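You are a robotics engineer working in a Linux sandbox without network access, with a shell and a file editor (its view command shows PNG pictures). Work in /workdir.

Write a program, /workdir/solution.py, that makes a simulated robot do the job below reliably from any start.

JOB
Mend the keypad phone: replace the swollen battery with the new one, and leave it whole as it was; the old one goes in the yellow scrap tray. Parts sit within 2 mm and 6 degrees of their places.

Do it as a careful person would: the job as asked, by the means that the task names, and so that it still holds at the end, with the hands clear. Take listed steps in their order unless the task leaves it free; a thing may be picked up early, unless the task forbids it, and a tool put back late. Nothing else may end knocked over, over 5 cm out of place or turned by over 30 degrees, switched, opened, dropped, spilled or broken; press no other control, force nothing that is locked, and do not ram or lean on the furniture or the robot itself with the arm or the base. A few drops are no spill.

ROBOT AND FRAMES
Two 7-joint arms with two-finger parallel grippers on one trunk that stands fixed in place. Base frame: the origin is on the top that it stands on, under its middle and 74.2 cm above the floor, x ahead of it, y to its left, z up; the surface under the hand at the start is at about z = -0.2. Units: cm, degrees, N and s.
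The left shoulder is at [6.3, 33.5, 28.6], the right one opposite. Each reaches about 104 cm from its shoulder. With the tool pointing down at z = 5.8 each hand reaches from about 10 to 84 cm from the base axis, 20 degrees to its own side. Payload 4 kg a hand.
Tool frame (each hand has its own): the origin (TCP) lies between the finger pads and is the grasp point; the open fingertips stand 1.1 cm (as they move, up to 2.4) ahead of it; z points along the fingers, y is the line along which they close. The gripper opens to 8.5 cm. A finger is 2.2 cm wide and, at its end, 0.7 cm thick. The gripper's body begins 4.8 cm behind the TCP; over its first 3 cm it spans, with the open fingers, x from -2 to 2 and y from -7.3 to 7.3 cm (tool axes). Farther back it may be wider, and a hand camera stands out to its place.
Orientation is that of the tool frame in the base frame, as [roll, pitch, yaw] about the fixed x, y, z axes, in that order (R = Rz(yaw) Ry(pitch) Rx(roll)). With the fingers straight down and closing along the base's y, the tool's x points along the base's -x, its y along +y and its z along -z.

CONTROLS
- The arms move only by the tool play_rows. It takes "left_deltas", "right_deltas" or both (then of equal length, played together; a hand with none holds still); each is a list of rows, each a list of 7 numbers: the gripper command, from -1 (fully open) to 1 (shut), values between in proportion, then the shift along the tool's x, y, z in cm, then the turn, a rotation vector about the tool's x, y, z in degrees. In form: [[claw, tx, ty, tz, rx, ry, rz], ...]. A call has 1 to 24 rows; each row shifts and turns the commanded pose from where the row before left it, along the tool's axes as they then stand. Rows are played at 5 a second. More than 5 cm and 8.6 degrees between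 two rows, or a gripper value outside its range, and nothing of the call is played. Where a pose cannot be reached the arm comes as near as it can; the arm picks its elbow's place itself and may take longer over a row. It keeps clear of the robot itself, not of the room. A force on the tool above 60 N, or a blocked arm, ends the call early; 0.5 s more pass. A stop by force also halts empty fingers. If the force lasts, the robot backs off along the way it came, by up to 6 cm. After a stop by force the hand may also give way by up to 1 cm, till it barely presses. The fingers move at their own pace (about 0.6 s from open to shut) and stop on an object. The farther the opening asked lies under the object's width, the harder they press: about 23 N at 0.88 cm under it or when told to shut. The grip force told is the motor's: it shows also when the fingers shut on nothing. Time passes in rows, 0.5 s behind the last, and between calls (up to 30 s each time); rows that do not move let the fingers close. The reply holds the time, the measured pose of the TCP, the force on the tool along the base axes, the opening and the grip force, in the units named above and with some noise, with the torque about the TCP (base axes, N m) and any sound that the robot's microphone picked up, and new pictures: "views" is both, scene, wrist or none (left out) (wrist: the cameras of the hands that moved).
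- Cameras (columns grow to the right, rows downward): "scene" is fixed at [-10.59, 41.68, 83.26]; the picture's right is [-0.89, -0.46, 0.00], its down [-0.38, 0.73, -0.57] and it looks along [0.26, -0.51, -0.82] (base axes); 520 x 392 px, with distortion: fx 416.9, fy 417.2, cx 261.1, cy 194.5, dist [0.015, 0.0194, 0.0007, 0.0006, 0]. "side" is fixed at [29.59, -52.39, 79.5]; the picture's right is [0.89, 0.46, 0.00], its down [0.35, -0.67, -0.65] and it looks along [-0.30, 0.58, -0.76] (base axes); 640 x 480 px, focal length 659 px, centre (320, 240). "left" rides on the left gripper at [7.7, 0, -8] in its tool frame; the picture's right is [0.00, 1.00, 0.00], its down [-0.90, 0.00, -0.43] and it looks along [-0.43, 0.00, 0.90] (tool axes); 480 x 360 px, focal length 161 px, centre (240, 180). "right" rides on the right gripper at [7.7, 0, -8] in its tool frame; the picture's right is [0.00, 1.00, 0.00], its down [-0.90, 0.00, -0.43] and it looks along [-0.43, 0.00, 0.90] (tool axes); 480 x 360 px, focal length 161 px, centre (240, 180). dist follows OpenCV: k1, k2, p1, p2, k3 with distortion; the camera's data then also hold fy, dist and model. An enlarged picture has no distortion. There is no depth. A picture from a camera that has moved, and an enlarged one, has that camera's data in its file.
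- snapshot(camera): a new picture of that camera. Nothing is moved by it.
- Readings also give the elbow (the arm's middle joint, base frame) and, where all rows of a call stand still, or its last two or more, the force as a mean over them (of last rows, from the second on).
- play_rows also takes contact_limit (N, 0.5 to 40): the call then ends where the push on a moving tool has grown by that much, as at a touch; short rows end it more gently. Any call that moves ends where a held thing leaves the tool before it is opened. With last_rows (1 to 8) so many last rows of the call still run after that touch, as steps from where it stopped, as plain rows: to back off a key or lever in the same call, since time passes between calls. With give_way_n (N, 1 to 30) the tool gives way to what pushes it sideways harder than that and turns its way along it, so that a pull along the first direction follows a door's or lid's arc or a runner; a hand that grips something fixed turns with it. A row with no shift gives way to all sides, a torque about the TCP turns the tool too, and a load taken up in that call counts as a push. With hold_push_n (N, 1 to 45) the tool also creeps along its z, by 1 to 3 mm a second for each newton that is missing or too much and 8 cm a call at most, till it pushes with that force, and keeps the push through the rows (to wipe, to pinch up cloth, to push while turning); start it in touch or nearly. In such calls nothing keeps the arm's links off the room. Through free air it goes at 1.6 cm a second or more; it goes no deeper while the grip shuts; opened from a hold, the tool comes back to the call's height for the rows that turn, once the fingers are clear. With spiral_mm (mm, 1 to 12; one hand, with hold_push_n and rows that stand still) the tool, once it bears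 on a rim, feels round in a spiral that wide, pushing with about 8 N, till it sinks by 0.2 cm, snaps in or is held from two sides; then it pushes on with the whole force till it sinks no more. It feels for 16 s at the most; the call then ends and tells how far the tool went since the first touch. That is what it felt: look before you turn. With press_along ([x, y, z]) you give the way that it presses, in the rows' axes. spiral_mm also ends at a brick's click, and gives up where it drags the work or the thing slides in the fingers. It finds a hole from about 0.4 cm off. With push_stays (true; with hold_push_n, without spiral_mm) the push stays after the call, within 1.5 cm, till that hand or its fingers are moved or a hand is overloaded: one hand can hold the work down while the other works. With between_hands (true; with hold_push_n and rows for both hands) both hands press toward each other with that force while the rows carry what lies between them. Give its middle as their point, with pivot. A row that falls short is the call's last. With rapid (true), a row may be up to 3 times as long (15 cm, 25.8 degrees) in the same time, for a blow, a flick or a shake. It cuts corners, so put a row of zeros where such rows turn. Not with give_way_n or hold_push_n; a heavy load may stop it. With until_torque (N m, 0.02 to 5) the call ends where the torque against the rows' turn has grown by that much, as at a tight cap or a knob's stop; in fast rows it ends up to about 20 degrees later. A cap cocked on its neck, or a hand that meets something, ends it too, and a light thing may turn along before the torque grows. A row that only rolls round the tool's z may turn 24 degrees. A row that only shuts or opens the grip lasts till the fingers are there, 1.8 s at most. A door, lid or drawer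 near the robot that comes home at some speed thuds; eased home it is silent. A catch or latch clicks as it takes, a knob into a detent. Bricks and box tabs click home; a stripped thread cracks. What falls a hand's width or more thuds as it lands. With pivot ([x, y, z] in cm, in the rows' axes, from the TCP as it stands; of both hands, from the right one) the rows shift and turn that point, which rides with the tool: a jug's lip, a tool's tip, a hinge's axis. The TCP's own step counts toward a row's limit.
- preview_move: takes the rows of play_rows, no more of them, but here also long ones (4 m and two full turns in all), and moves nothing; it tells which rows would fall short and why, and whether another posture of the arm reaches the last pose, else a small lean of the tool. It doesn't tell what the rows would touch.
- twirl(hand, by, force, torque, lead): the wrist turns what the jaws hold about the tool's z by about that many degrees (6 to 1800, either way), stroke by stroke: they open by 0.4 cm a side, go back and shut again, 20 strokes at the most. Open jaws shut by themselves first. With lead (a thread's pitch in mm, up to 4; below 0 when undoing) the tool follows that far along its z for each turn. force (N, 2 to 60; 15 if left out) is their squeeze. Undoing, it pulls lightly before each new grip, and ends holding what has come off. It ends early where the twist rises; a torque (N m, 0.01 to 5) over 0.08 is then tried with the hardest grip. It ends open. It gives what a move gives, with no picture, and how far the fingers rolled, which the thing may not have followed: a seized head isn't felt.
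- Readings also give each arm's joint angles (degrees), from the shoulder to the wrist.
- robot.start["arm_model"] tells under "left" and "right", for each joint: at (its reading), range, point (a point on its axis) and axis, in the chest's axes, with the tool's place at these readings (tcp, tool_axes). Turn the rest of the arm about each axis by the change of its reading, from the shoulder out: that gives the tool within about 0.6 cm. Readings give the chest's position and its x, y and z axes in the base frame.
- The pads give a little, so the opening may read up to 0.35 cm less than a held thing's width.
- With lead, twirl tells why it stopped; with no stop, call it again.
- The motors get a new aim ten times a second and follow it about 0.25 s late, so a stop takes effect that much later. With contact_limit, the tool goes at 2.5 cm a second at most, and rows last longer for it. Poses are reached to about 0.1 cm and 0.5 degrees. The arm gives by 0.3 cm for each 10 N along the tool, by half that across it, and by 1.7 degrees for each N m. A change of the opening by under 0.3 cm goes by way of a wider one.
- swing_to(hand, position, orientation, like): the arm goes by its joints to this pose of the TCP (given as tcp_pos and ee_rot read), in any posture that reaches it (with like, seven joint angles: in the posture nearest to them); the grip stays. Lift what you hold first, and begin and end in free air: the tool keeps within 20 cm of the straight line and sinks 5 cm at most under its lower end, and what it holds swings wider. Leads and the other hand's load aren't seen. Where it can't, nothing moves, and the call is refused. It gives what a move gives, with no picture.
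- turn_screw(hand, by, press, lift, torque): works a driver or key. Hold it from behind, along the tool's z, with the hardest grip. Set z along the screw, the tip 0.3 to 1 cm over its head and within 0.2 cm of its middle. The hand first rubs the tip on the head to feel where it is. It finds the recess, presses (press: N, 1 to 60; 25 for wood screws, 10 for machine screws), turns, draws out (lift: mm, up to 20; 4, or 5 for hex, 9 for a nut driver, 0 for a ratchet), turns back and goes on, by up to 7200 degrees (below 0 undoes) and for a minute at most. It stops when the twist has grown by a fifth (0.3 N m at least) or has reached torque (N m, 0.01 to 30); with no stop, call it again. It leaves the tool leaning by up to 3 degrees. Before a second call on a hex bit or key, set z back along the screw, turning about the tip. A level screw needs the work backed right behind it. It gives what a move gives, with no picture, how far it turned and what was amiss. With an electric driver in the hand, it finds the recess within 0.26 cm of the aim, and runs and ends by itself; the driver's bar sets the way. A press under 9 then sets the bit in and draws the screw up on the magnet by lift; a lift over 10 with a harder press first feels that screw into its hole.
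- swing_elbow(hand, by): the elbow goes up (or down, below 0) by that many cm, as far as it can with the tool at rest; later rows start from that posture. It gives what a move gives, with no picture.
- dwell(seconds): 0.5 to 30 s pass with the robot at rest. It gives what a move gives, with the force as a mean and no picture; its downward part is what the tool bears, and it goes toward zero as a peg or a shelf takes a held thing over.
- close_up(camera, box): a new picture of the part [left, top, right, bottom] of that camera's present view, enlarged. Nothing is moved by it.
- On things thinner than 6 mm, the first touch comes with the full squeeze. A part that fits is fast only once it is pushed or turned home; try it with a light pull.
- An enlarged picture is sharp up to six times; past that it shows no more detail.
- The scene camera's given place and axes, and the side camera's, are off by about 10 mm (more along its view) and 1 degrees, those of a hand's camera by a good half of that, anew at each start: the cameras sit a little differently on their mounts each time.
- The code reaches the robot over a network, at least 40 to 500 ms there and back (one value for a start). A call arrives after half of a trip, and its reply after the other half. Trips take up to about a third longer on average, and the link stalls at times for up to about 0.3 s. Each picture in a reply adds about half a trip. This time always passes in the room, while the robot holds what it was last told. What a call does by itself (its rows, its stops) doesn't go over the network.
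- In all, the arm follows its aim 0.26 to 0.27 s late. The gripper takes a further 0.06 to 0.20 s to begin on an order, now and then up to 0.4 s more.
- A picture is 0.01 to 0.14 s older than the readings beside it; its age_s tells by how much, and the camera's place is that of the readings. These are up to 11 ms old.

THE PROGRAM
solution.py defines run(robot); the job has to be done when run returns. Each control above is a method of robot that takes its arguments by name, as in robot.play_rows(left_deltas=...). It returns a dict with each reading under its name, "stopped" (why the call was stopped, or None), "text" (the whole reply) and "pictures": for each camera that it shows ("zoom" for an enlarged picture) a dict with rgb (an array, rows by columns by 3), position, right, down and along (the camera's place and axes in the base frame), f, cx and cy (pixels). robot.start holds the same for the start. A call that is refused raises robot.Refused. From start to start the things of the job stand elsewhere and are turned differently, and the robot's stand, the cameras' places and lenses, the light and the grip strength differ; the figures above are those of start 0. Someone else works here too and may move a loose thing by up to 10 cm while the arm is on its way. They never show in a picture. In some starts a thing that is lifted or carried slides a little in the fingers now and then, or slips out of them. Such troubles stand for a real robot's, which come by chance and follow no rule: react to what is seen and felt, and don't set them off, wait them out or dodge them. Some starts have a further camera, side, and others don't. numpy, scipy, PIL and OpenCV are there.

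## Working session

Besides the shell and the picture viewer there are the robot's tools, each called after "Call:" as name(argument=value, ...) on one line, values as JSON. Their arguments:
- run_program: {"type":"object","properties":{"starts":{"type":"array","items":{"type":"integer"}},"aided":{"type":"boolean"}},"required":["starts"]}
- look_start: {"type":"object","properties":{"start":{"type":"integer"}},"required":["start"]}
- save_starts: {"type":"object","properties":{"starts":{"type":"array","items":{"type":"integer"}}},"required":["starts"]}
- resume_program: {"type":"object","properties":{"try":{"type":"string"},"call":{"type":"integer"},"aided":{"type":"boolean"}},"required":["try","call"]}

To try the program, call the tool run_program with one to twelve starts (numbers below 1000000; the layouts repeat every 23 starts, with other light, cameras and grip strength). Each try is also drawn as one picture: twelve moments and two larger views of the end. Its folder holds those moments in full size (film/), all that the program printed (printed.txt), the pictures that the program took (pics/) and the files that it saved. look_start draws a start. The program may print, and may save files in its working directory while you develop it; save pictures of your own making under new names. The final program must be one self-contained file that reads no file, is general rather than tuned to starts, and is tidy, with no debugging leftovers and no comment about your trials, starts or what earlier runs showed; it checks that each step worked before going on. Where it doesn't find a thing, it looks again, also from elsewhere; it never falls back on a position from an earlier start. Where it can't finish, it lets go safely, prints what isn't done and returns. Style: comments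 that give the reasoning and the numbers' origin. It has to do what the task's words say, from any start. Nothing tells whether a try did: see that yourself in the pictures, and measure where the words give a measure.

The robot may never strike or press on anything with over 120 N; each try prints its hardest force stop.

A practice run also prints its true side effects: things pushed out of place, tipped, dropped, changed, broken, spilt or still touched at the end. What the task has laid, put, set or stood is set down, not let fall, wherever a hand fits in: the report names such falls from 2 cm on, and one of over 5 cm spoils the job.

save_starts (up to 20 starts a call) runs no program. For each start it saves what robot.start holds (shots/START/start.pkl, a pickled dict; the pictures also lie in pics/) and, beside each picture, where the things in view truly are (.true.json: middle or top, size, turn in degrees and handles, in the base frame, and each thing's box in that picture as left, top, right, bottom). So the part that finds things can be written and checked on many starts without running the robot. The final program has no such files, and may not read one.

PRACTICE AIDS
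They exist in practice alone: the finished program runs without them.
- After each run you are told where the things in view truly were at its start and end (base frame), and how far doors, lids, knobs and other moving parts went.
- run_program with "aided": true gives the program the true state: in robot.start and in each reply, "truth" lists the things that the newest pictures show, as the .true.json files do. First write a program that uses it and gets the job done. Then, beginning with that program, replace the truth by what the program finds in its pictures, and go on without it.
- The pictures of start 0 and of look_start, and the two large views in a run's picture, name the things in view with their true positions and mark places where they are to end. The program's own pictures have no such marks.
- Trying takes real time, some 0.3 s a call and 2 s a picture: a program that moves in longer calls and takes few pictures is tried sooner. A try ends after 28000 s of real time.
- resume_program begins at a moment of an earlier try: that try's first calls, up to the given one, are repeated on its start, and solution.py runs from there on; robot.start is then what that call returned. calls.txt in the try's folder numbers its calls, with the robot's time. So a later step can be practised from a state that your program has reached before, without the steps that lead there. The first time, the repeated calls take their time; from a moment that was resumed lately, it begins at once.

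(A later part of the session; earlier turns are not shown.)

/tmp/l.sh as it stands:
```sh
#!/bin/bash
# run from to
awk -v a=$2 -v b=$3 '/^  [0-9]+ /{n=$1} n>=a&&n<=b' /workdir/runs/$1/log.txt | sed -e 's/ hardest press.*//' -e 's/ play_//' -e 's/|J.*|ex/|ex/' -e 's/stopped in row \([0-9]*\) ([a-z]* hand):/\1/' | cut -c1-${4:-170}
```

Call:
run_program(starts=[46,49,51], aided=true)

```text
start 46: the program ran to its end; ended at 465 s after 206 calls; force stops 0; side effects: none; picture: runs/029_start46/film.png
truly, at the start (base frame, cm): red keypad phone middle [12.1, -2.3, 0.9], turned -110.0 degrees; new battery middle [12.5, -17.0, 1.5], turned -90.0 degrees; battery cover middle [11.6, -3.8, 1.3], turned -110.0 degrees; scrap top [5.0, 14.7, 0.4], turned -126.0 degrees; leaflet middle [34.6, 0.4, 13.1], turned -92.0 degrees; enamel mug middle [37.0, -31.0, 3.8], turned -125.0 degrees
truly, at the end (base frame, cm): red keypad phone middle [12.2, -2.4, 0.9], turned -111.0 degrees; new battery middle [11.6, -3.8, 1.2], turned -111.0 degrees; battery cover middle [11.6, -3.9, 1.3], turned -111.0 degrees; swollen battery middle [4.9, 14.7, 0.7], turned -145.0 degrees; scrap top [5.0, 14.7, 0.4], turned -126.0 degrees; enamel mug middle [37.0, -31.0, 3.8], turned -125.0 degrees; bench supply middle [12.9, -51.5, 6.6], turned -90.0 degrees; sticky notes middle [35.0, 48.0, 0.3], turned -73.0 degrees; leaflet middle [34.6, 0.4, 13.1], turned -92.0 degrees; yellow scrap tray middle [5.0, 14.7, 1.5], turned -126.0 degrees; back shell middle [4.2, 57.5, 1.4], turned -90.0 degrees; red plug middle [-5.5, -47.0, 0.3], turned 0.0 degrees
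cpu 37 looks 52 elbow 28

start 49: the program ran to its end; ended at 419 s after 202 calls; force stops 0; side effects: none; picture: runs/029_start49/film.png
truly, at the start (base frame, cm): red keypad phone middle [17.3, 2.4, 0.9], turned -125.0 degrees; new battery middle [12.5, -17.0, 1.5], turned -90.0 degrees; battery cover middle [16.4, 1.1, 1.3], turned -125.0 degrees; scrap top [9.6, 18.7, 0.4], turned -116.0 degrees; leaflet middle [34.1, 0.0, 13.1], turned -90.0 degrees; enamel mug middle [37.0, -31.0, 3.8], turned -125.0 degrees; sticky notes middle [35.0, 48.0, 0.3], turned -73.0 degrees; yellow scrap tray middle [9.6, 18.7, 1.5], turned -116.0 degrees
truly, at the end (base frame, cm): red keypad phone middle [17.2, 2.5, 0.9], turned -125.0 degrees; new battery middle [16.3, 1.3, 1.2], turned -125.0 degrees; battery cover middle [16.3, 1.2, 1.3], turned -125.0 degrees; swollen battery middle [9.4, 18.8, 0.7], turned -146.0 degrees; scrap top [9.6, 18.7, 0.4], turned -116.0 degrees; enamel mug middle [37.0, -31.0, 3.8], turned -125.0 degrees; bench supply middle [12.9, -51.5, 6.6], turned -90.0 degrees; sticky notes middle [35.0, 48.0, 0.3], turned -73.0 degrees; yellow scrap tray middle [9.6, 18.7, 1.5], turned -116.0 degrees; leaflet middle [34.1, 0.0, 13.1], turned -90.0 degrees; back shell middle [4.2, 57.5, 1.4], turned -90.0 degrees; red plug middle [-5.5, -47.0, 0.3], turned 0.0 degrees
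cpu 31 looks 52 elbow 28

start 51: the program ran to its end; ended at 68 s after 32 calls; force stops 0; side effects: none; picture: runs/029_start51/film.png
truly, at the start (base frame, cm): red keypad phone middle [9.9, -0.4, 0.9], turned -93.0 degrees; new battery middle [12.5, -17.0, 1.5], turned -90.0 degrees; battery cover middle [9.8, -2.0, 1.3], turned -93.0 degrees; scrap top [4.8, 14.5, 0.4], turned -104.0 degrees; leaflet middle [34.8, 2.5, 13.1], turned -89.0 degrees; enamel mug middle [37.0, -31.0, 3.8], turned -125.0 degrees; bench supply middle [12.9, -51.5, 6.6], turned -90.0 degrees
truly, at the end (base frame, cm): red keypad phone middle [9.9, -0.4, 0.9], turned -93.0 degrees; new battery middle [12.5, -17.0, 1.5], turned -90.0 degrees; battery cover middle [9.8, -2.0, 1.3], turned -93.0 degrees; scrap top [4.8, 14.5, 0.4], turned -104.0 degrees; enamel mug middle [37.0, -31.0, 3.8], turned -125.0 degrees; bench supply middle [12.9, -51.5, 6.6], turned -90.0 degrees; sticky notes middle [35.0, 48.0, 0.3], turned -73.0 degrees; leaflet middle [34.8, 2.5, 13.1], turned -89.0 degrees; yellow scrap tray middle [4.8, 14.5, 1.5], turned -104.0 degrees; back shell middle [4.2, 57.5, 1.4], turned -90.0 degrees; red plug middle [-5.5, -47.0, 0.3], turned 0.0 degrees
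28 the left arm fell short of its aim
29 the left arm fell short of its aim
30 the left arm fell short of its aim
30 Giving up (3 attempts failed). Not done: take the cover off; put the swollen battery in the tray; put the new battery in; put the cover on; put the phone back; clear the hands away
cpu 16 looks 14 elbow 13
```

```bash
cd /workdir; grep -E "^ +(2[6-9]|30) " runs/029_start51/log.txt | cut -c1-330; for r in 46 49; do grep -E "FIT|PRESS|HANGS|snap|pop|HOLD" runs/029_start$r/log.txt | sed -e 's/|J.*|ex/|ex/' | cut -c1-190; done; /tmp/l.sh 029_start49 167 182
```

```text
  26 LOOK #13 None
  27 51s l play_ 17.06 1.99 26.03 | -179.7 0.1 179.9 |F 0.0 |g 5.72 0.1 |J 66 6 -3 109 0 64 109 |ex 8 
  28 57s l play_ 9.55 -8.72 9.35 | 179.9 32.4 -92.8 |F 0.9 |g 5.72 0.1 |J 79 53 -15 74 12 86 -4 |ex 13  left hand out of reach, approached as far as the arm can: row 22 (row 22: the arm would meet the other arm; short by 1.7 cm and 0.0 degrees)
  29 60s l play_ 9.55 -8.72 9.4 | 179.9 32.3 -92.8 |F 0.0 |g 5.72 0.0 |J 79 53 -15 74 12 86 -4 |ex 12  left hand out of reach, approached as far as the arm can: row 1 (row 1: the arm would meet the other arm; short by 1.5 cm and 0.0 degrees)
  30 63s l play_ 9.55 -8.72 9.4 | 179.9 32.3 -92.8 |F 0.5 |g 5.72 0.1 |J 79 53 -15 74 12 86 -4 |ex 12  left hand out of reach, approached as far as the arm can: row 1 (row 1: the arm would meet the other arm; short by 1.6 cm and 0.0 degrees)
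    FIT phone (12.29 -2.27 -0.00 | 0.0 -0.0 -110.1) from (12.29 -2.28 0.00 | 0.0 0.0 -110.1) TRUE (12.1 -2.3 0.0 | tilt 0 yaw -110.0) match 0.99 shows 0.34
    FIT phone (16.64 -5.11 -0.00 | 0.0 -0.0 -115.8) from (16.61 -5.17 0.00 | 0.0 0.0 -115.8) TRUE (16.6 -5.0 0.0 | tilt 0 yaw -116.0) match 0.84 shows 0.24
    FIT phone (16.00 -5.45 0.00 | 0.0 -0.0 -115.8) from (15.95 -5.36 0.00 | 0.0 0.0 -115.6) TRUE (16.6 -5.0 0.0 | tilt 0 yaw -116.0) match 0.85 shows 0.11
    FIT phone (16.57 -5.10 -0.00 | 0.0 -0.0 -115.7) from (16.57 -5.10 0.00 | 0.0 0.0 -115.7) TRUE (16.6 -5.0 0.0 | tilt 0 yaw -116.0) match 0.99 shows 0.30
    FIT scrap tray (4.89 14.67 0.00 | 0.0 -0.0 54.3) from (4.91 14.62 0.00 | 0.0 0.0 54.4) TRUE (5.0 14.7 0.0 | tilt 0 yaw -126.0) match 0.89 shows 0.50
    FIT phone (16.58 -5.12 0.00 | 0.0 0.0 -115.6) from (16.58 -5.13 0.00 | 0.0 0.0 -115.6) TRUE (16.6 -5.0 0.0 | tilt 0 yaw -116.0) match 0.99 shows 0.09
    HOLD_DOWN 0.7224999999999999 0.0s
  78 181s r play_ 15.32 -7.8 3.68 | 179.8 -0.1 -115.4 |F -0.2 |g 4.61 30.9 |ex 16  heard: pop
    FIT cover (15.36 6.31 -0.00 | 0.0 -0.0 -115.3) from (15.36 6.31 0.00 | 0.0 0.0 -115.3) TRUE (15.3 6.3 0.0 | tilt 0 yaw -115.0) match 1.00 shows 0.25
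    FIT scrap tray (4.90 14.68 0.00 | 0.0 -0.0 54.4) from (4.92 14.65 0.00 | 0.0 0.0 54.4) TRUE (5.0 14.7 0.0 | tilt 0 yaw -126.0) match 0.90 shows 0.50
    FIT open phone (16.61 -5.07 0.00 | 0.0 -0.0 -115.7) from (16.55 -5.04 0.00 | 0.0 0.0 -115.3) TRUE (16.6 -5.0 0.0 | tilt 0 yaw -115.0) match 1.00 shows 0.22
    FIT swollen battery (15.92 -6.44 0.90 | -0.0 0.0 -115.2) from (15.95 -6.46 0.90 | 0.0 0.0 -115.2) TRUE (15.9 -6.3 0.9 | tilt 0 yaw -115.0) match 1.00 shows 0.38
    FIT open phone (16.62 -5.13 0.00 | 0.0 0.0 -115.2) from (16.59 -5.18 0.00 | 0.0 0.0 -115.2) TRUE (16.6 -5.0 0.0 | tilt 0 yaw -115.0) match 0.99 shows 0.17
    FIT swollen battery (15.96 -6.45 0.90 | -0.0 -0.0 -115.1) from (15.96 -6.43 0.90 | 0.0 0.0 -115.1) TRUE (15.9 -6.3 0.9 | tilt 0 yaw -115.0) match 1.00 shows 0.46
    FIT scrap tray (5.08 14.69 0.00 | -0.0 -0.0 54.4) from (5.08 14.68 0.00 | 0.0 0.0 54.3) TRUE (5.0 14.7 0.0 | tilt 0 yaw -126.0) match 0.99 shows 0.55
    FIT swollen battery (4.97 14.61 0.40 | -0.0 -0.0 -145.3) from (5.03 14.65 0.40 | 0.0 0.0 -145.2) TRUE (4.9 14.7 0.4 | tilt 0 yaw -145.0) match 1.00 shows 0.38
    FIT scrap tray (5.11 14.69 -0.00 | 0.0 0.0 54.3) from (5.11 14.69 0.00 | 0.0 0.0 54.3) TRUE (5.0 14.7 0.0 | tilt 0 yaw -126.0) match 0.99 shows 0.39
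    FIT open phone (16.82 -5.04 0.00 | 0.0 -0.0 -115.2) from (16.74 -4.94 0.00 | 0.0 0.0 -115.1) TRUE (16.6 -5.0 0.0 | tilt 0 yaw -115.0) match 0.71 shows 0.18
    FIT new battery (12.60 -17.01 1.20 | 0.0 0.0 -90.0) from (12.61 -17.06 1.20 | 0.0 0.0 -90.1) TRUE (12.5 -17.0 1.2 | tilt 0 yaw -90.0) match 1.00 shows 0.15
    FIT new battery (12.66 -17.02 1.20 | 0.0 0.0 -90.0) from (12.66 -17.03 1.20 | 0.0 0.0 -90.0) TRUE (12.5 -17.0 1.2 | tilt 0 yaw -90.0) match 1.00 shows 0.15
    FIT new battery (15.17 -8.72 2.31 | 0.4 2.9 -115.5) from (15.07 -8.66 2.32 | 0.1 -0.2 -115.1) TRUE (15.1 -8.6 2.3 | tilt 0 yaw -115.0) match 1.00 shows 0.15
    FIT open phone (16.78 -5.07 0.00 | 0.0 0.0 -114.8) from (16.82 -5.04 0.00 | 0.0 -0.0 -115.2) TRUE (16.6 -5.0 0.0 | tilt 0 yaw -115.0) match 0.71 shows -1.00
    PRESS_HOME 0.09059367091059833 0.0s
    FIT open phone (16.76 -4.98 0.00 | -0.0 0.0 -114.9) from (16.75 -5.02 0.00 | 0.0 0.0 -114.8) TRUE (16.6 -5.0 0.0 | tilt 0 yaw -115.0) match 0.92 shows 0.18
    FIT new battery (16.12 -6.34 0.90 | 0.0 -0.0 -114.4) from (16.12 -6.33 0.90 | 0.0 0.0 -114.4) TRUE (16.0 -6.3 0.9 | tilt 0 yaw -114.0) match 1.00 shows 0.15
    FIT open phone (16.62 -5.04 0.00 | 0.0 -0.0 -115.2) from (16.56 -5.00 0.00 | 0.0 0.0 -114.8) TRUE (16.6 -5.0 0.0 | tilt 0 yaw -115.0) match 1.00 shows 0.19
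    FIT cover (15.32 6.28 -0.00 | -0.0 -0.0 -115.3) from (15.33 6.30 0.00 | 0.0 0.0 -115.3) TRUE (15.3 6.3 0.0 | tilt 0 yaw -115.0) match 0.98 shows 0.25
    FIT cover (15.36 6.28 0.00 | -0.0 -0.0 -115.3) from (15.35 6.28 0.00 | 0.0 0.0 -115.3) TRUE (15.3 6.3 0.0 | tilt 0 yaw -115.0) match 1.00 shows 0.25
    FIT cover (14.85 -8.86 2.25 | -0.3 0.4 -115.3) from (14.85 -8.84 2.21 | 0.0 0.1 -115.3) TRUE (14.8 -8.8 2.2 | tilt 0 yaw -115.0) match 0.98 shows 0.25
    FIT open phone (16.58 -5.10 0.00 | 0.0 0.0 -115.2) from (16.62 -5.04 0.00 | 0.0 -0.0 -115.2) TRUE (16.6 -5.0 0.0 | tilt 0 yaw -115.0) match 0.57 shows -1.00
  169 376s r play_ 15.87 -6.5 3.3 | -179.6 -0.2 -115.1 |F 1.8 |g 4.58 30.7 |ex 17  heard: snap
    PRESS_HOME 0.05874519671085343 0.0s
    FIT phone (16.50 -5.28 0.83 | 0.0 -0.4 -115.0) from (16.52 -5.13 0.90 | -0.0 -0.4 -115.0) TRUE (16.5 -5.1 0.7 | tilt 1 yaw -115.0) match 0.97 shows 0.04
    PHONE_HANGS_ON True 0.2s
    FIT phone (16.60 -5.12 0.00 | 0.0 -0.0 -115.0) from (16.60 -5.13 0.00 | 0.0 0.0 -115.0) TRUE (16.6 -5.0 0.0 | tilt 0 yaw -115.0) match 0.99 shows 0.12
    FIT phone (16.70 -5.04 0.00 | 0.0 -0.0 -115.0) from (16.69 -5.03 0.00 | 0.0 0.0 -115.0) TRUE (16.6 -5.0 0.0 | tilt 0 yaw -115.0) match 0.99 shows 0.32
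    FIT phone (17.03 2.19 -0.00 | 0.0 -0.0 -124.9) from (17.06 2.19 0.00 | 0.0 0.0 -124.8) TRUE (17.3 2.4 0.0 | tilt 0 yaw -125.0) match 0.99 shows 0.29
    FIT phone (17.23 2.27 -0.00 | 0.0 -0.0 -124.8) from (17.25 2.27 0.00 | 0.0 0.0 -124.8) TRUE (17.3 2.4 0.0 | tilt 0 yaw -125.0) match 0.99 shows 0.28
    FIT scrap tray (9.42 18.61 0.00 | 0.0 -0.0 64.2) from (9.43 18.56 0.00 | 0.0 0.0 64.1) TRUE (9.6 18.7 0.0 | tilt 0 yaw -116.0) match 0.88 shows 0.54
    FIT phone (17.23 2.30 0.00 | 0.0 -0.0 -125.0) from (17.23 2.30 0.00 | 0.0 0.0 -125.0) TRUE (17.3 2.4 0.0 | tilt 0 yaw -125.0) match 0.99 shows 0.21
    FIT phone (16.55 -4.76 -0.00 | 0.0 -0.0 -115.2) from (16.55 -4.75 0.00 | 0.0 0.0 -115.2) TRUE (16.6 -4.6 0.0 | tilt 0 yaw -115.0) match 0.99 shows 0.23
    FIT phone (16.49 -4.58 -0.00 | 0.0 -0.0 -115.2) from (16.49 -4.59 0.00 | 0.0 0.0 -115.2) TRUE (16.6 -4.6 0.0 | tilt 0 yaw -115.0) match 0.99 shows 0.29
    FIT phone (16.48 -4.62 0.00 | 0.0 0.0 -115.1) from (16.48 -4.62 0.00 | 0.0 0.0 -115.1) TRUE (16.6 -4.6 0.0 | tilt 0 yaw -115.0) match 0.99 shows 0.07
    HOLD_DOWN 0.685 0.0s
  75 159s r play_ 15.22 -7.35 3.76 | 179.8 0.1 -114.9 |F -1.0 |g 4.61 36.7 |ex 16  heard: pop
    FIT cover (16.96 7.09 -0.00 | 0.0 -0.0 -115.3) from (16.96 7.10 0.00 | 0.0 0.0 -115.3) TRUE (17.1 7.0 0.0 | tilt 0 yaw -115.0) match 0.99 shows 0.25
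    FIT open phone (16.41 -4.46 0.00 | 0.0 -0.0 -115.9) from (16.35 -4.43 0.00 | 0.0 0.0 -115.5) TRUE (16.6 -4.6 0.0 | tilt 0 yaw -115.0) match 1.00 shows 0.23
    FIT swollen battery (15.80 -5.81 0.90 | -0.0 0.0 -115.4) from (15.82 -5.82 0.90 | 0.0 0.0 -115.4) TRUE (16.0 -5.9 0.9 | tilt 0 yaw -116.0) match 1.00 shows 0.38
    FIT open phone (16.39 -4.56 0.00 | 0.0 0.0 -115.4) from (16.37 -4.60 0.00 | 0.0 0.0 -115.4) TRUE (16.6 -4.6 0.0 | tilt 0 yaw -115.0) match 0.96 shows 0.15
    FIT swollen battery (15.80 -5.86 0.90 | -0.0 -0.0 -115.4) from (15.81 -5.85 0.90 | 0.0 0.0 -115.4) TRUE (16.0 -5.9 0.9 | tilt 0 yaw -116.0) match 1.00 shows 0.40
    FIT scrap tray (9.56 18.82 0.00 | -0.0 -0.0 64.3) from (9.55 18.82 0.00 | 0.0 0.0 64.3) TRUE (9.6 18.7 0.0 | tilt 0 yaw -116.0) match 0.97 shows 0.55
    FIT swollen battery (9.28 18.88 0.40 | -0.0 0.0 -146.0) from (9.31 18.90 0.40 | 0.0 0.0 -145.8) TRUE (9.4 18.8 0.4 | tilt 0 yaw -146.0) match 1.00 shows 0.39
    FIT scrap tray (9.55 18.85 -0.00 | 0.0 0.0 64.2) from (9.55 18.85 0.00 | 0.0 0.0 64.2) TRUE (9.6 18.7 0.0 | tilt 0 yaw -116.0) match 0.96 shows 0.39
    FIT open phone (16.34 -4.57 0.00 | 0.0 -0.0 -116.5) from (16.28 -4.51 0.00 | 0.0 0.0 -115.9) TRUE (16.5 -4.5 0.0 | tilt 0 yaw -116.0) match 0.98 shows 0.17
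    FIT new battery (12.37 -17.09 1.20 | 0.0 0.0 -89.9) from (12.37 -17.12 1.20 | 0.0 0.0 -89.9) TRUE (12.5 -17.0 1.2 | tilt 0 yaw -90.0) match 1.00 shows 0.15
    FIT new battery (12.38 -17.14 1.20 | -0.0 -0.0 -89.9) from (12.38 -17.14 1.20 | 0.0 0.0 -89.9) TRUE (12.5 -17.0 1.2 | tilt 0 yaw -90.0) match 1.00 shows 0.15
    FIT new battery (14.53 -8.26 2.39 | -0.0 3.3 -116.2) from (14.59 -8.13 2.34 | 0.1 -0.2 -116.3) TRUE (14.7 -8.1 2.4 | tilt 0 yaw -116.0) match 1.00 shows 0.15
    FIT open phone (16.36 -4.67 0.00 | 0.0 0.0 -115.8) from (16.34 -4.57 0.00 | 0.0 -0.0 -116.5) TRUE (16.5 -4.5 0.0 | tilt 0 yaw -116.0) match 0.72 shows -1.00
    PRESS_HOME 0.1903647872790608 0.0s
    FIT open phone (16.43 -4.49 0.00 | -0.0 0.0 -115.6) from (16.41 -4.55 0.00 | 0.0 0.0 -115.6) TRUE (16.5 -4.4 0.0 | tilt 0 yaw -116.0) match 0.95 shows 0.17
    FIT new battery (15.79 -5.87 0.90 | 0.0 -0.0 -115.6) from (15.80 -5.85 0.90 | 0.0 0.0 -115.6) TRUE (15.9 -5.8 0.9 | tilt 0 yaw -116.0) match 1.00 shows 0.15
    FIT open phone (16.41 -4.28 0.00 | 0.0 -0.0 -115.9) from (16.36 -4.26 0.00 | 0.0 0.0 -115.6) TRUE (16.5 -4.4 0.0 | tilt 0 yaw -116.0) match 1.00 shows 0.19
    FIT cover (16.93 7.10 -0.00 | 0.0 -0.0 -115.3) from (16.95 7.13 0.00 | 0.0 0.0 -115.3) TRUE (17.1 7.0 0.0 | tilt 0 yaw -115.0) match 0.98 shows 0.25
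    FIT cover (16.97 7.10 0.00 | 0.0 -0.0 -115.3) from (16.97 7.10 0.00 | 0.0 0.0 -115.3) TRUE (17.1 7.0 0.0 | tilt 0 yaw -115.0) match 1.00 shows 0.25
    FIT cover (14.37 -7.83 2.53 | -0.2 -1.2 -115.8) from (14.47 -7.94 2.49 | 0.0 -0.3 -116.2) TRUE (14.5 -8.0 2.5 | tilt 1 yaw -116.0) match 0.80 shows 0.25
    FIT open phone (16.43 -4.38 0.00 | 0.0 0.0 -115.3) from (16.41 -4.28 0.00 | 0.0 -0.0 -115.9) TRUE (16.5 -4.4 0.0 | tilt 0 yaw -116.0) match 0.58 shows -1.00
  170 350s r play_ 15.79 -5.95 3.28 | -179.9 0.8 -115.4 |F 1.5 |g 4.6 35.8 |ex 17 stopped in row 3 (right hand): touch heard: snap
    PRESS_HOME -0.016693569095206584 0.0s
    FIT phone (16.35 -4.59 0.85 | 0.0 0.6 -115.3) from (16.42 -4.46 0.84 | 0.0 0.0 -115.3) TRUE (16.5 -4.6 0.8 | tilt 0 yaw -116.0) match 0.97 shows 0.02
    PHONE_HANGS_ON True 0.2s
    FIT phone (16.25 -4.48 -0.00 | 0.0 -0.0 -115.3) from (16.25 -4.47 0.00 | 0.0 0.0 -115.3) TRUE (16.4 -4.6 0.0 | tilt 0 yaw -116.0) match 0.99 shows 0.15
    FIT phone (16.26 -4.65 0.00 | 0.0 -0.0 -115.4) from (16.25 -4.65 0.00 | 0.0 0.0 -115.4) TRUE (16.4 -4.6 0.0 | tilt 0 yaw -116.0) match 0.99 shows 0.30
    FIT scrap tray (9.42 18.58 0.00 | 0.0 -0.0 64.2) from (9.42 18.54 0.00 | 0.0 0.0 64.1) TRUE (9.6 18.7 0.0 | tilt 0 yaw -116.0) match 0.87 shows 0.36
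    FIT phone (16.27 -4.66 -0.00 | -0.0 -0.0 -115.4) from (16.28 -4.66 0.00 | 0.0 0.0 -115.4) TRUE (16.4 -4.6 0.0 | tilt 0 yaw -116.0) match 0.99 shows 0.22
    FIT phone (17.07 2.43 -0.00 | 0.0 -0.0 -124.7) from (17.07 2.44 0.00 | 0.0 0.0 -124.7) TRUE (17.2 2.5 0.0 | tilt 0 yaw -125.0) match 0.99 shows 0.20
  167 346s r 15.82 -6.08 4.02 | -179.9 0.9 -115.4 |F -0.2 |g 4.6 35.6 |ex 16 
  168 347s r 15.76 -5.92 3.66 | -179.9 0.9 -115.4 |F -0.6 |g 4.6 36.2 |ex 16 
  169 349s r 15.8 -6.01 3.37 | -179.9 0.9 -115.4 |F 1.2 |g 4.6 36.7 |ex 16 
  170 350s r 15.79 -5.95 3.28 | -179.9 0.8 -115.4 |F 1.5 |g 4.6 35.8 |ex 17 3 touch heard: snap
    LOWER 0.01330643090479322 0.0s
  171 352s r 15.8 -5.95 3.25 | -179.9 0.6 -115.4 |F 10.4 |g 4.6 35.8 |ex 16 
    PRESS_HOME -0.016693569095206584 0.0s
  172 355s r 15.82 -5.99 4.11 | -179.9 0.9 -115.4 |F -0.4 |g 4.6 36.0 |ex 17 
  173 LOOK #46 phone
    FIT phone (16.35 -4.59 0.85 | 0.0 0.6 -115.3) from (16.42 -4.46 0.84 | 0.0 0.0 -115.3) TRUE (16.5 -4.6 0.8 | tilt 0 yaw -116.0) match 0.97 shows 0.02
    PHONE_HANGS_ON True 0.2s
  174 357s r 15.83 -6.04 3.81 | -179.9 0.9 -115.4 |F -0.6 |g 4.6 35.2 |ex 16 
  175 359s r 15.76 -5.93 3.54 | -180.0 0.4 -115.4 |F -1.4 |g 4.6 35.9 |ex 17 
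  176 361s r 15.73 -5.91 3.28 | -180.0 0.5 -115.4 |F -0.7 |g 4.6 35.8 |ex 16 3 touch
    LOWER 0.029999999999999805 0.0s
  177 362s r 15.72 -5.9 3.28 | -179.5 0.3 -115.4 |F 0.3 |g 5.52 0.0 |ex 16 
  178 365s r 15.77 -6.07 9.23 | -179.5 0.4 -115.4 |F -0.2 |g 5.52 0.0 |ex 16 
  179 LOOK #47 phone
    SEE phone (16.25 -4.47 -0.02 | 0.0 -0.0 -115.3) TRUE (16.4 -4.6 0.0 | tilt 0 yaw -116.0) match 0.99 signs [1.   0.52]
    FIT phone (16.25 -4.48 -0.00 | 0.0 -0.0 -115.3) from (16.25 -4.47 0.00 | 0.0 0.0 -115.3) TRUE (16.4 -4.6 0.0 | tilt 0 yaw -116.0) match 0.99 shows 0.15
## done: put the cover on
  180 368s r 20.14 -1.83 21.98 | 179.7 -0.2 -180.0 |F -0.4 |g 5.52 0.0 |ex 11 
  181 374s r swing 28.02 -35.01 27.02 | -179.9 -0.1 0.1 |F -0.1 |g 5.52 0.0 |ex 0 
  182 376s l 27.99 35.07 27.0 | 179.7 0.0 0.0 |F 0.2 |g 8.53 0.0 |ex 0 
```

View /workdir/runs/029_start46/film.png

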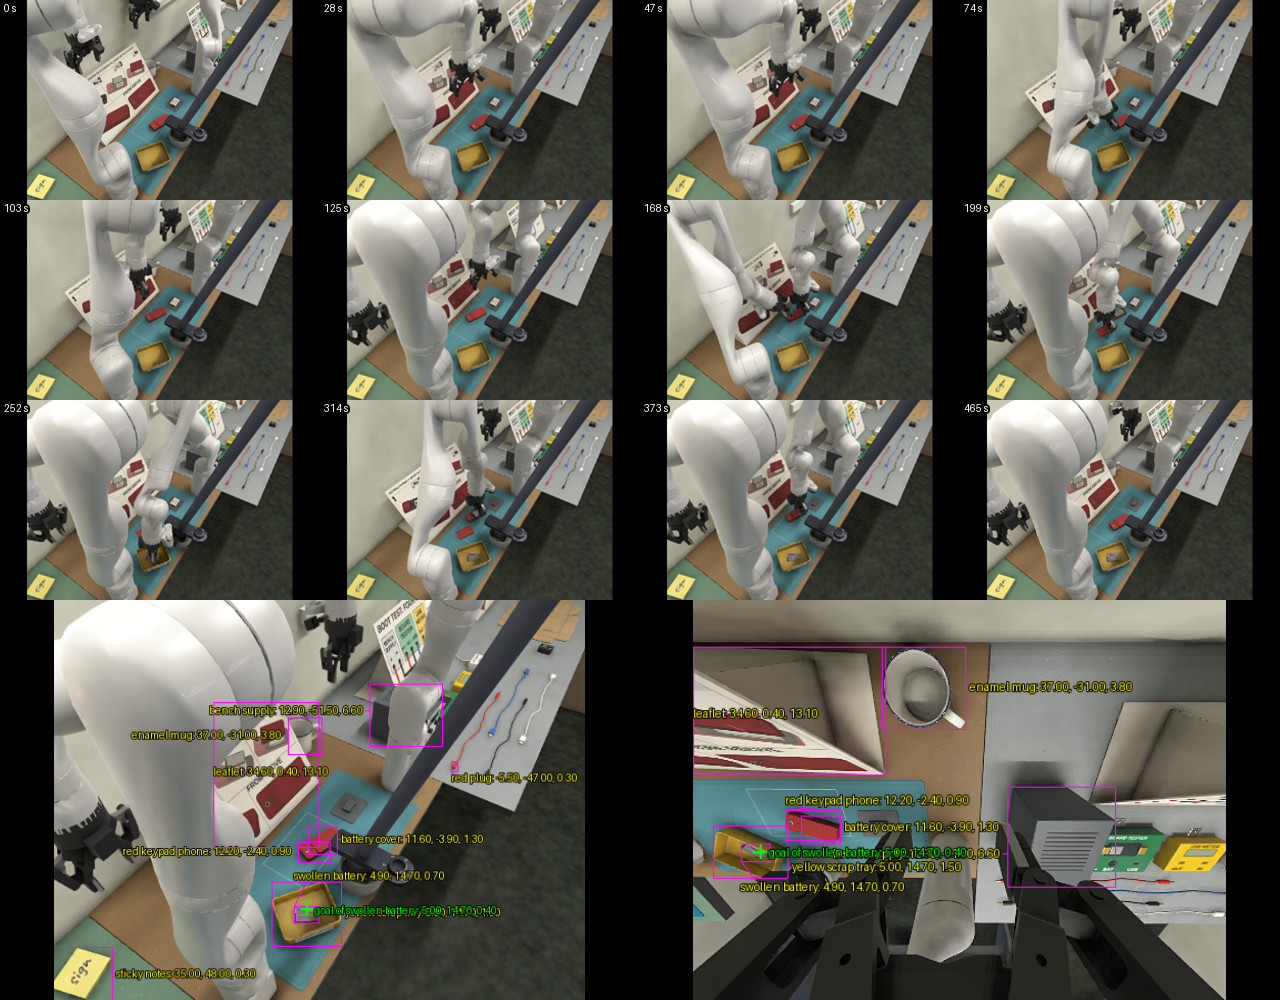

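```bash
cd /workdir; ls; cat make.sh; wc -l src/*; ls /tmp/*.py /tmp/*.sh; cat src/a_head.py src/a_kinds.py
```

```text
build.sh
core.py
e1.py
e10.py
e11.py
e12.py
e13.py
e14.py
e15.py
e16.py
e17.py
e2.py
e3.py
e4.py
e5.py
e6.py
e7.py
e8.py
e9.py
geo.py
kin.py
lib.py
make.sh
mont.py
opt.py
pics
runs
shots
solution.py
src
start0
tri.py
#!/bin/bash
cd /workdir; cat src/a_head.py src/a_kinds.py src/b_vision.py src/c_arm.py src/d_plan.py src/e_job.py > core.py
if [ "$1" = final ]; then cp core.py solution.py; else cat core.py src/z_debug.py > solution.py; fi
python3 -c "import core" && wc -l core.py
  112 src/a_head.py
   71 src/a_kinds.py
  228 src/b_vision.py
  205 src/c_arm.py
  184 src/d_plan.py
  457 src/e_job.py
   68 src/z_debug.py
 1325 total
/tmp/a.py
/tmp/b.py
/tmp/c.py
/tmp/core_old.py
/tmp/d.py
/tmp/e.py
/tmp/ev.py
/tmp/f.py
/tmp/g.py
/tmp/h.py
/tmp/l.sh
/tmp/p.py
/tmp/q.py
/tmp/r.py
/tmp/s.py
/tmp/show.py
/tmp/sub.py
/tmp/x.py
/tmp/x_head.py
"""Mend the keypad phone: cover off, swollen battery to the tray, new one in, cover on.

The cover only comes off while the body is held down, and the two hands fit side by side
only in a small region ahead of the trunk. So the phone is slid there first and put back
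at the end. Everything is measured with the hand cameras, which are first calibrated on
the phone. Units are cm, degrees and N; poses are 4x4 matrices in the base frame.
"""
import functools
import itertools
from dataclasses import dataclass

import cv2
import numpy as np
from scipy.optimize import least_squares
from scipy.spatial.transform import Rotation

UP = np.array([0.0, 0.0, 1.0])


class GiveUp(Exception):
    """The job cannot be taken further."""


class Setback(Exception):
    """One attempt at a step failed; the step may be tried again after a new look."""


class Dropped(Setback):
    def __init__(self, kind, pose):
        super().__init__(f'the {kind.name} slipped out of the fingers')
        self.kind, self.pose = kind, pose


# ---------------------------------------------------------------- geometry

def pose_of(x=0.0, y=0.0, z=0.0, roll=0.0, pitch=0.0, yaw=0.0):
    pose = np.eye(4)
    pose[:3, :3] = Rotation.from_euler('xyz', [roll, pitch, yaw], degrees=True).as_matrix()
    pose[:3, 3] = x, y, z
    return pose


def apply(pose, points):
    return np.asarray(points, float) @ pose[:3, :3].T + pose[:3, 3]


def heading(pose):
    return np.degrees(np.arctan2(pose[1, 0], pose[0, 0]))


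def tilt(pose):
    return np.degrees(np.arccos(np.clip(pose[2, 2], -1, 1)))


def wrap(angle):
    return (angle + 180) % 360 - 180


def apart(a, b):
    """Level distance and turn between two poses."""
    return np.linalg.norm(a[:2, 3] - b[:2, 3]), abs(wrap(heading(a) - heading(b)))


def ramp(value, zero, one):
    return np.clip((value - zero) / (one - zero), 0, 1)


def box_corners(low, high):
    return np.array(list(itertools.product(*zip(low, high))), float)


def box_distance(points, low, high):
    """Signed distance of points from a box with edges along the axes."""
    out = np.maximum(np.asarray(low) - points, points - np.asarray(high))
    return np.linalg.norm(np.maximum(out, 0), axis=-1) + np.minimum(out.max(axis=-1), 0)


def rounded_block(x_range, width, radii, rings):
    """Corners of a convex block: a rectangle whose -x and +x ends are rounded by the two
    radii, repeated at each (height, inset) ring."""
    points = []
    for (z, inset), (end, side) in itertools.product(rings, itertools.product((0, 1), (-1, 1))):
        way, radius = 2 * end - 1, max(radii[end], inset)
        for angle in np.radians([0, 22.5, 45, 67.5, 90]):
            points.append([x_range[end] - way * (radius - (radius - inset) * np.cos(angle)),
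                           side * (width / 2 - radius + (radius - inset) * np.sin(angle)), z])
    return np.array(points)


# ---------------------------------------------------------------- the hand's shape

def finger_reach(gap):
    """How far the fingertips stand ahead of the TCP; they swing forward as they close."""
    return float(np.interp(gap, [0, 2, 3.4, 4.6, 5.6, 7, 8.5], [2.4, 2.4, 2.33, 2.17, 1.97, 1.6, 1.1]))


def hand_boxes(gap):
    """Boxes round the hand in the tool frame: the gripper first, then what is mounted on it."""
    pad, tip = gap / 2, finger_reach(gap)
    finger = [((-1.1, pad, tip - 1), (1.1, pad + 0.7, tip)),
              ((-1.1, pad, tip - 4), (1.1, pad + 1.3, tip - 0.6)),
              ((-1.5, pad, tip - 6.2), (1.5, pad + 3.5, tip - 4.2)),
              ((-1.3, 2, -8.6), (1.3, 6.3 + 0.09 * gap, tip - 6.2))]
    mirrored = [((low[0], -high[1], low[2]), (high[0], -low[1], high[2])) for low, high in finger]
    gripper = finger + mirrored + [((-2, -4.3, -10.7), (2, 4.3, -4.8))]
    mounted = [((-5.7, -1.8, -12.5), (-3.2, 1.8, -8.6)),
               ((3.5, -1.4, -13), (10, 1.4, -8)),
               ((3, -4.6, -17.2), (7.9, 4.6, -14.5)),
               ((-3.5, -3.5, -25), (3.5, 3.5, -10.7))]
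    return gripper, mounted


# ---------------------------------------------------------------- the things

@dataclass(eq=False)
class Kind:
    """A thing's own frame lies under its middle, with x along it, away from the lens or contacts."""
    name: str
    size: tuple
    colour: str = ''      # the map in which it stands out
    blocks: tuple = ()    # convex pieces that give its outline
    signs: tuple = ()     # (colour, spots, +1 or -1, bound): its share there is over or under the bound
    tips: float = 0.0     # height of the fingertips over its underside when it is gripped
    grips: tuple = ()     # (shift along x, lean) of the hand, best first
    floor: float = 0.0    # height at which a part rests in or on it

    @property
    def box(self):
        return np.multiply(self.size, (-0.5, -0.5, 0)), np.multiply(self.size, (0.5, 0.5, 1))

    def footprint(self, margin=0.0):
        length, width = self.size[0] / 2 + margin, self.size[1] / 2 + margin
        return patch((-length, length), (-width, width), 0, 9)


def patch(x_range, y_range, z, count=7):
    return np.array(list(itertools.product(np.linspace(*x_range, count), np.linspace(*y_range, count), [z])))


def grips(shifts, leans):
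    return tuple(sorted(itertools.product(shifts, leans), key=lambda g: abs(g[0]) / max(shifts) + abs(g[1]) / 20))


# Sizes and features as measured on the parts in calibrated close-ups.
LENS_RING = np.array([[-4.17 + 0.36 * np.cos(a), 0.36 * np.sin(a), 1.7] for a in np.arange(12) * np.pi / 6])
PHONE_GRIPS = grips((0, 2, -2, 3.2, -3.2, 4.2, -4.2), (0, 12, -12, 22, -22, 32, -32))
PART_GRIPS = grips((0, 1.2, -1.2), (0, 12, -12, 22, -22))
# A battery is known by its label alone: its sides lie in shade and its contacts' end is black.
LABEL = rounded_block((-2.32, 2.64), 3.41, (0.05, 0.1), [(0.6, 0)])
CONTACTS = ('gold', patch((-2.55, -2.45), (0.35, 1.3), 0.6), 1, 0.15)
STAIN = patch((0.7, 2.2), (-1.4, -0.3), 0.6)

PHONE = Kind('phone', (10.8, 4.6, 1.7), 'red',
             (rounded_block((-5.43, 5.43), 4.65, (0.7, 0.7), [(0, 0.6), (0.6, 0), (1.62, 0), (1.7, 0.08)]),),
             (('red', patch((-1.5, 4.5), (-1.7, 1.7), 1.7), 1, 0.6), ('red', LENS_RING, -1, 0.65)),
             0.3, PHONE_GRIPS)
OPEN_PHONE = Kind('open phone', (10.8, 4.6, 1.7), 'solid',
                  (rounded_block((-5.43, 5.43), 4.65, (0.7, 0.7), [(0, 0.6), (0.6, 0), (0.9, 0)]),
                   rounded_block((-5.43, -2.2), 4.65, (0.7, 0.7), [(0.6, 0), (1.55, 0), (1.7, 0.15)])),
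                  (('red', patch((-4.9, -2.7), (-1.7, 1.7), 1.7), 1, 0.6),
                   ('red', patch((0, 4.5), (-1.5, 1.5), 1.3), -1, 0.5)),
                  0.2, PHONE_GRIPS, floor=0.9)
COVER = Kind('cover', (7.6, 4.6, 0.8), 'red',
             (rounded_block((-3.8, 3.83), 4.65, (0.15, 0.7), [(0, 0), (0.72, 0), (0.8, 0.08)]),),
             (('red', patch((-3.3, 3.3), (-1.8, 1.8), 0.8), 1, 0.75),),
             0.2, grips((0, 1.5, -1.5, 2.5, -2.5), (0, 12, -12, 22, -22)))
NEW_BATTERY = Kind('new battery', (5.3, 3.4, 0.6), 'white', (LABEL,),
                   (('white', patch((-2, 2.3), (-1.4, 1.4), 0.6, 15), 1, 0.4), CONTACTS, ('gold', STAIN, -1, 0.15)),
                   0.15, PART_GRIPS)
OLD_BATTERY = Kind('swollen battery', (5.3, 3.4, 0.6), 'grey', (LABEL,),
                   (('grey', patch((-2, 2.3), (-1.4, 1.4), 0.6, 15), 1, 0.4), ('gold', STAIN, 1, 0.15)),
                   0.15, PART_GRIPS)
TRAY = Kind('scrap tray', (12.5, 10.0, 3.0), 'yellow',
            (rounded_block((-6.35, 6.35), 10.1, (1, 1), [(0, 0.4), (2.7, 0)]),),
            (('yellow', patch((-5, 5), (-4, 4), 2), 1, 0.45),), floor=0.4)
# The new battery waits on a small block, on a pad that juts out by 2 cm all round.
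STAND = Kind('stand', (9.3, 7.4, 1.2), floor=1.2)

# Where the parts sit in the phone's frame.
BAY = pose_of(1.45, 0, 0.9)
COVER_SEAT = pose_of(1.6, 0, 0.9)
```

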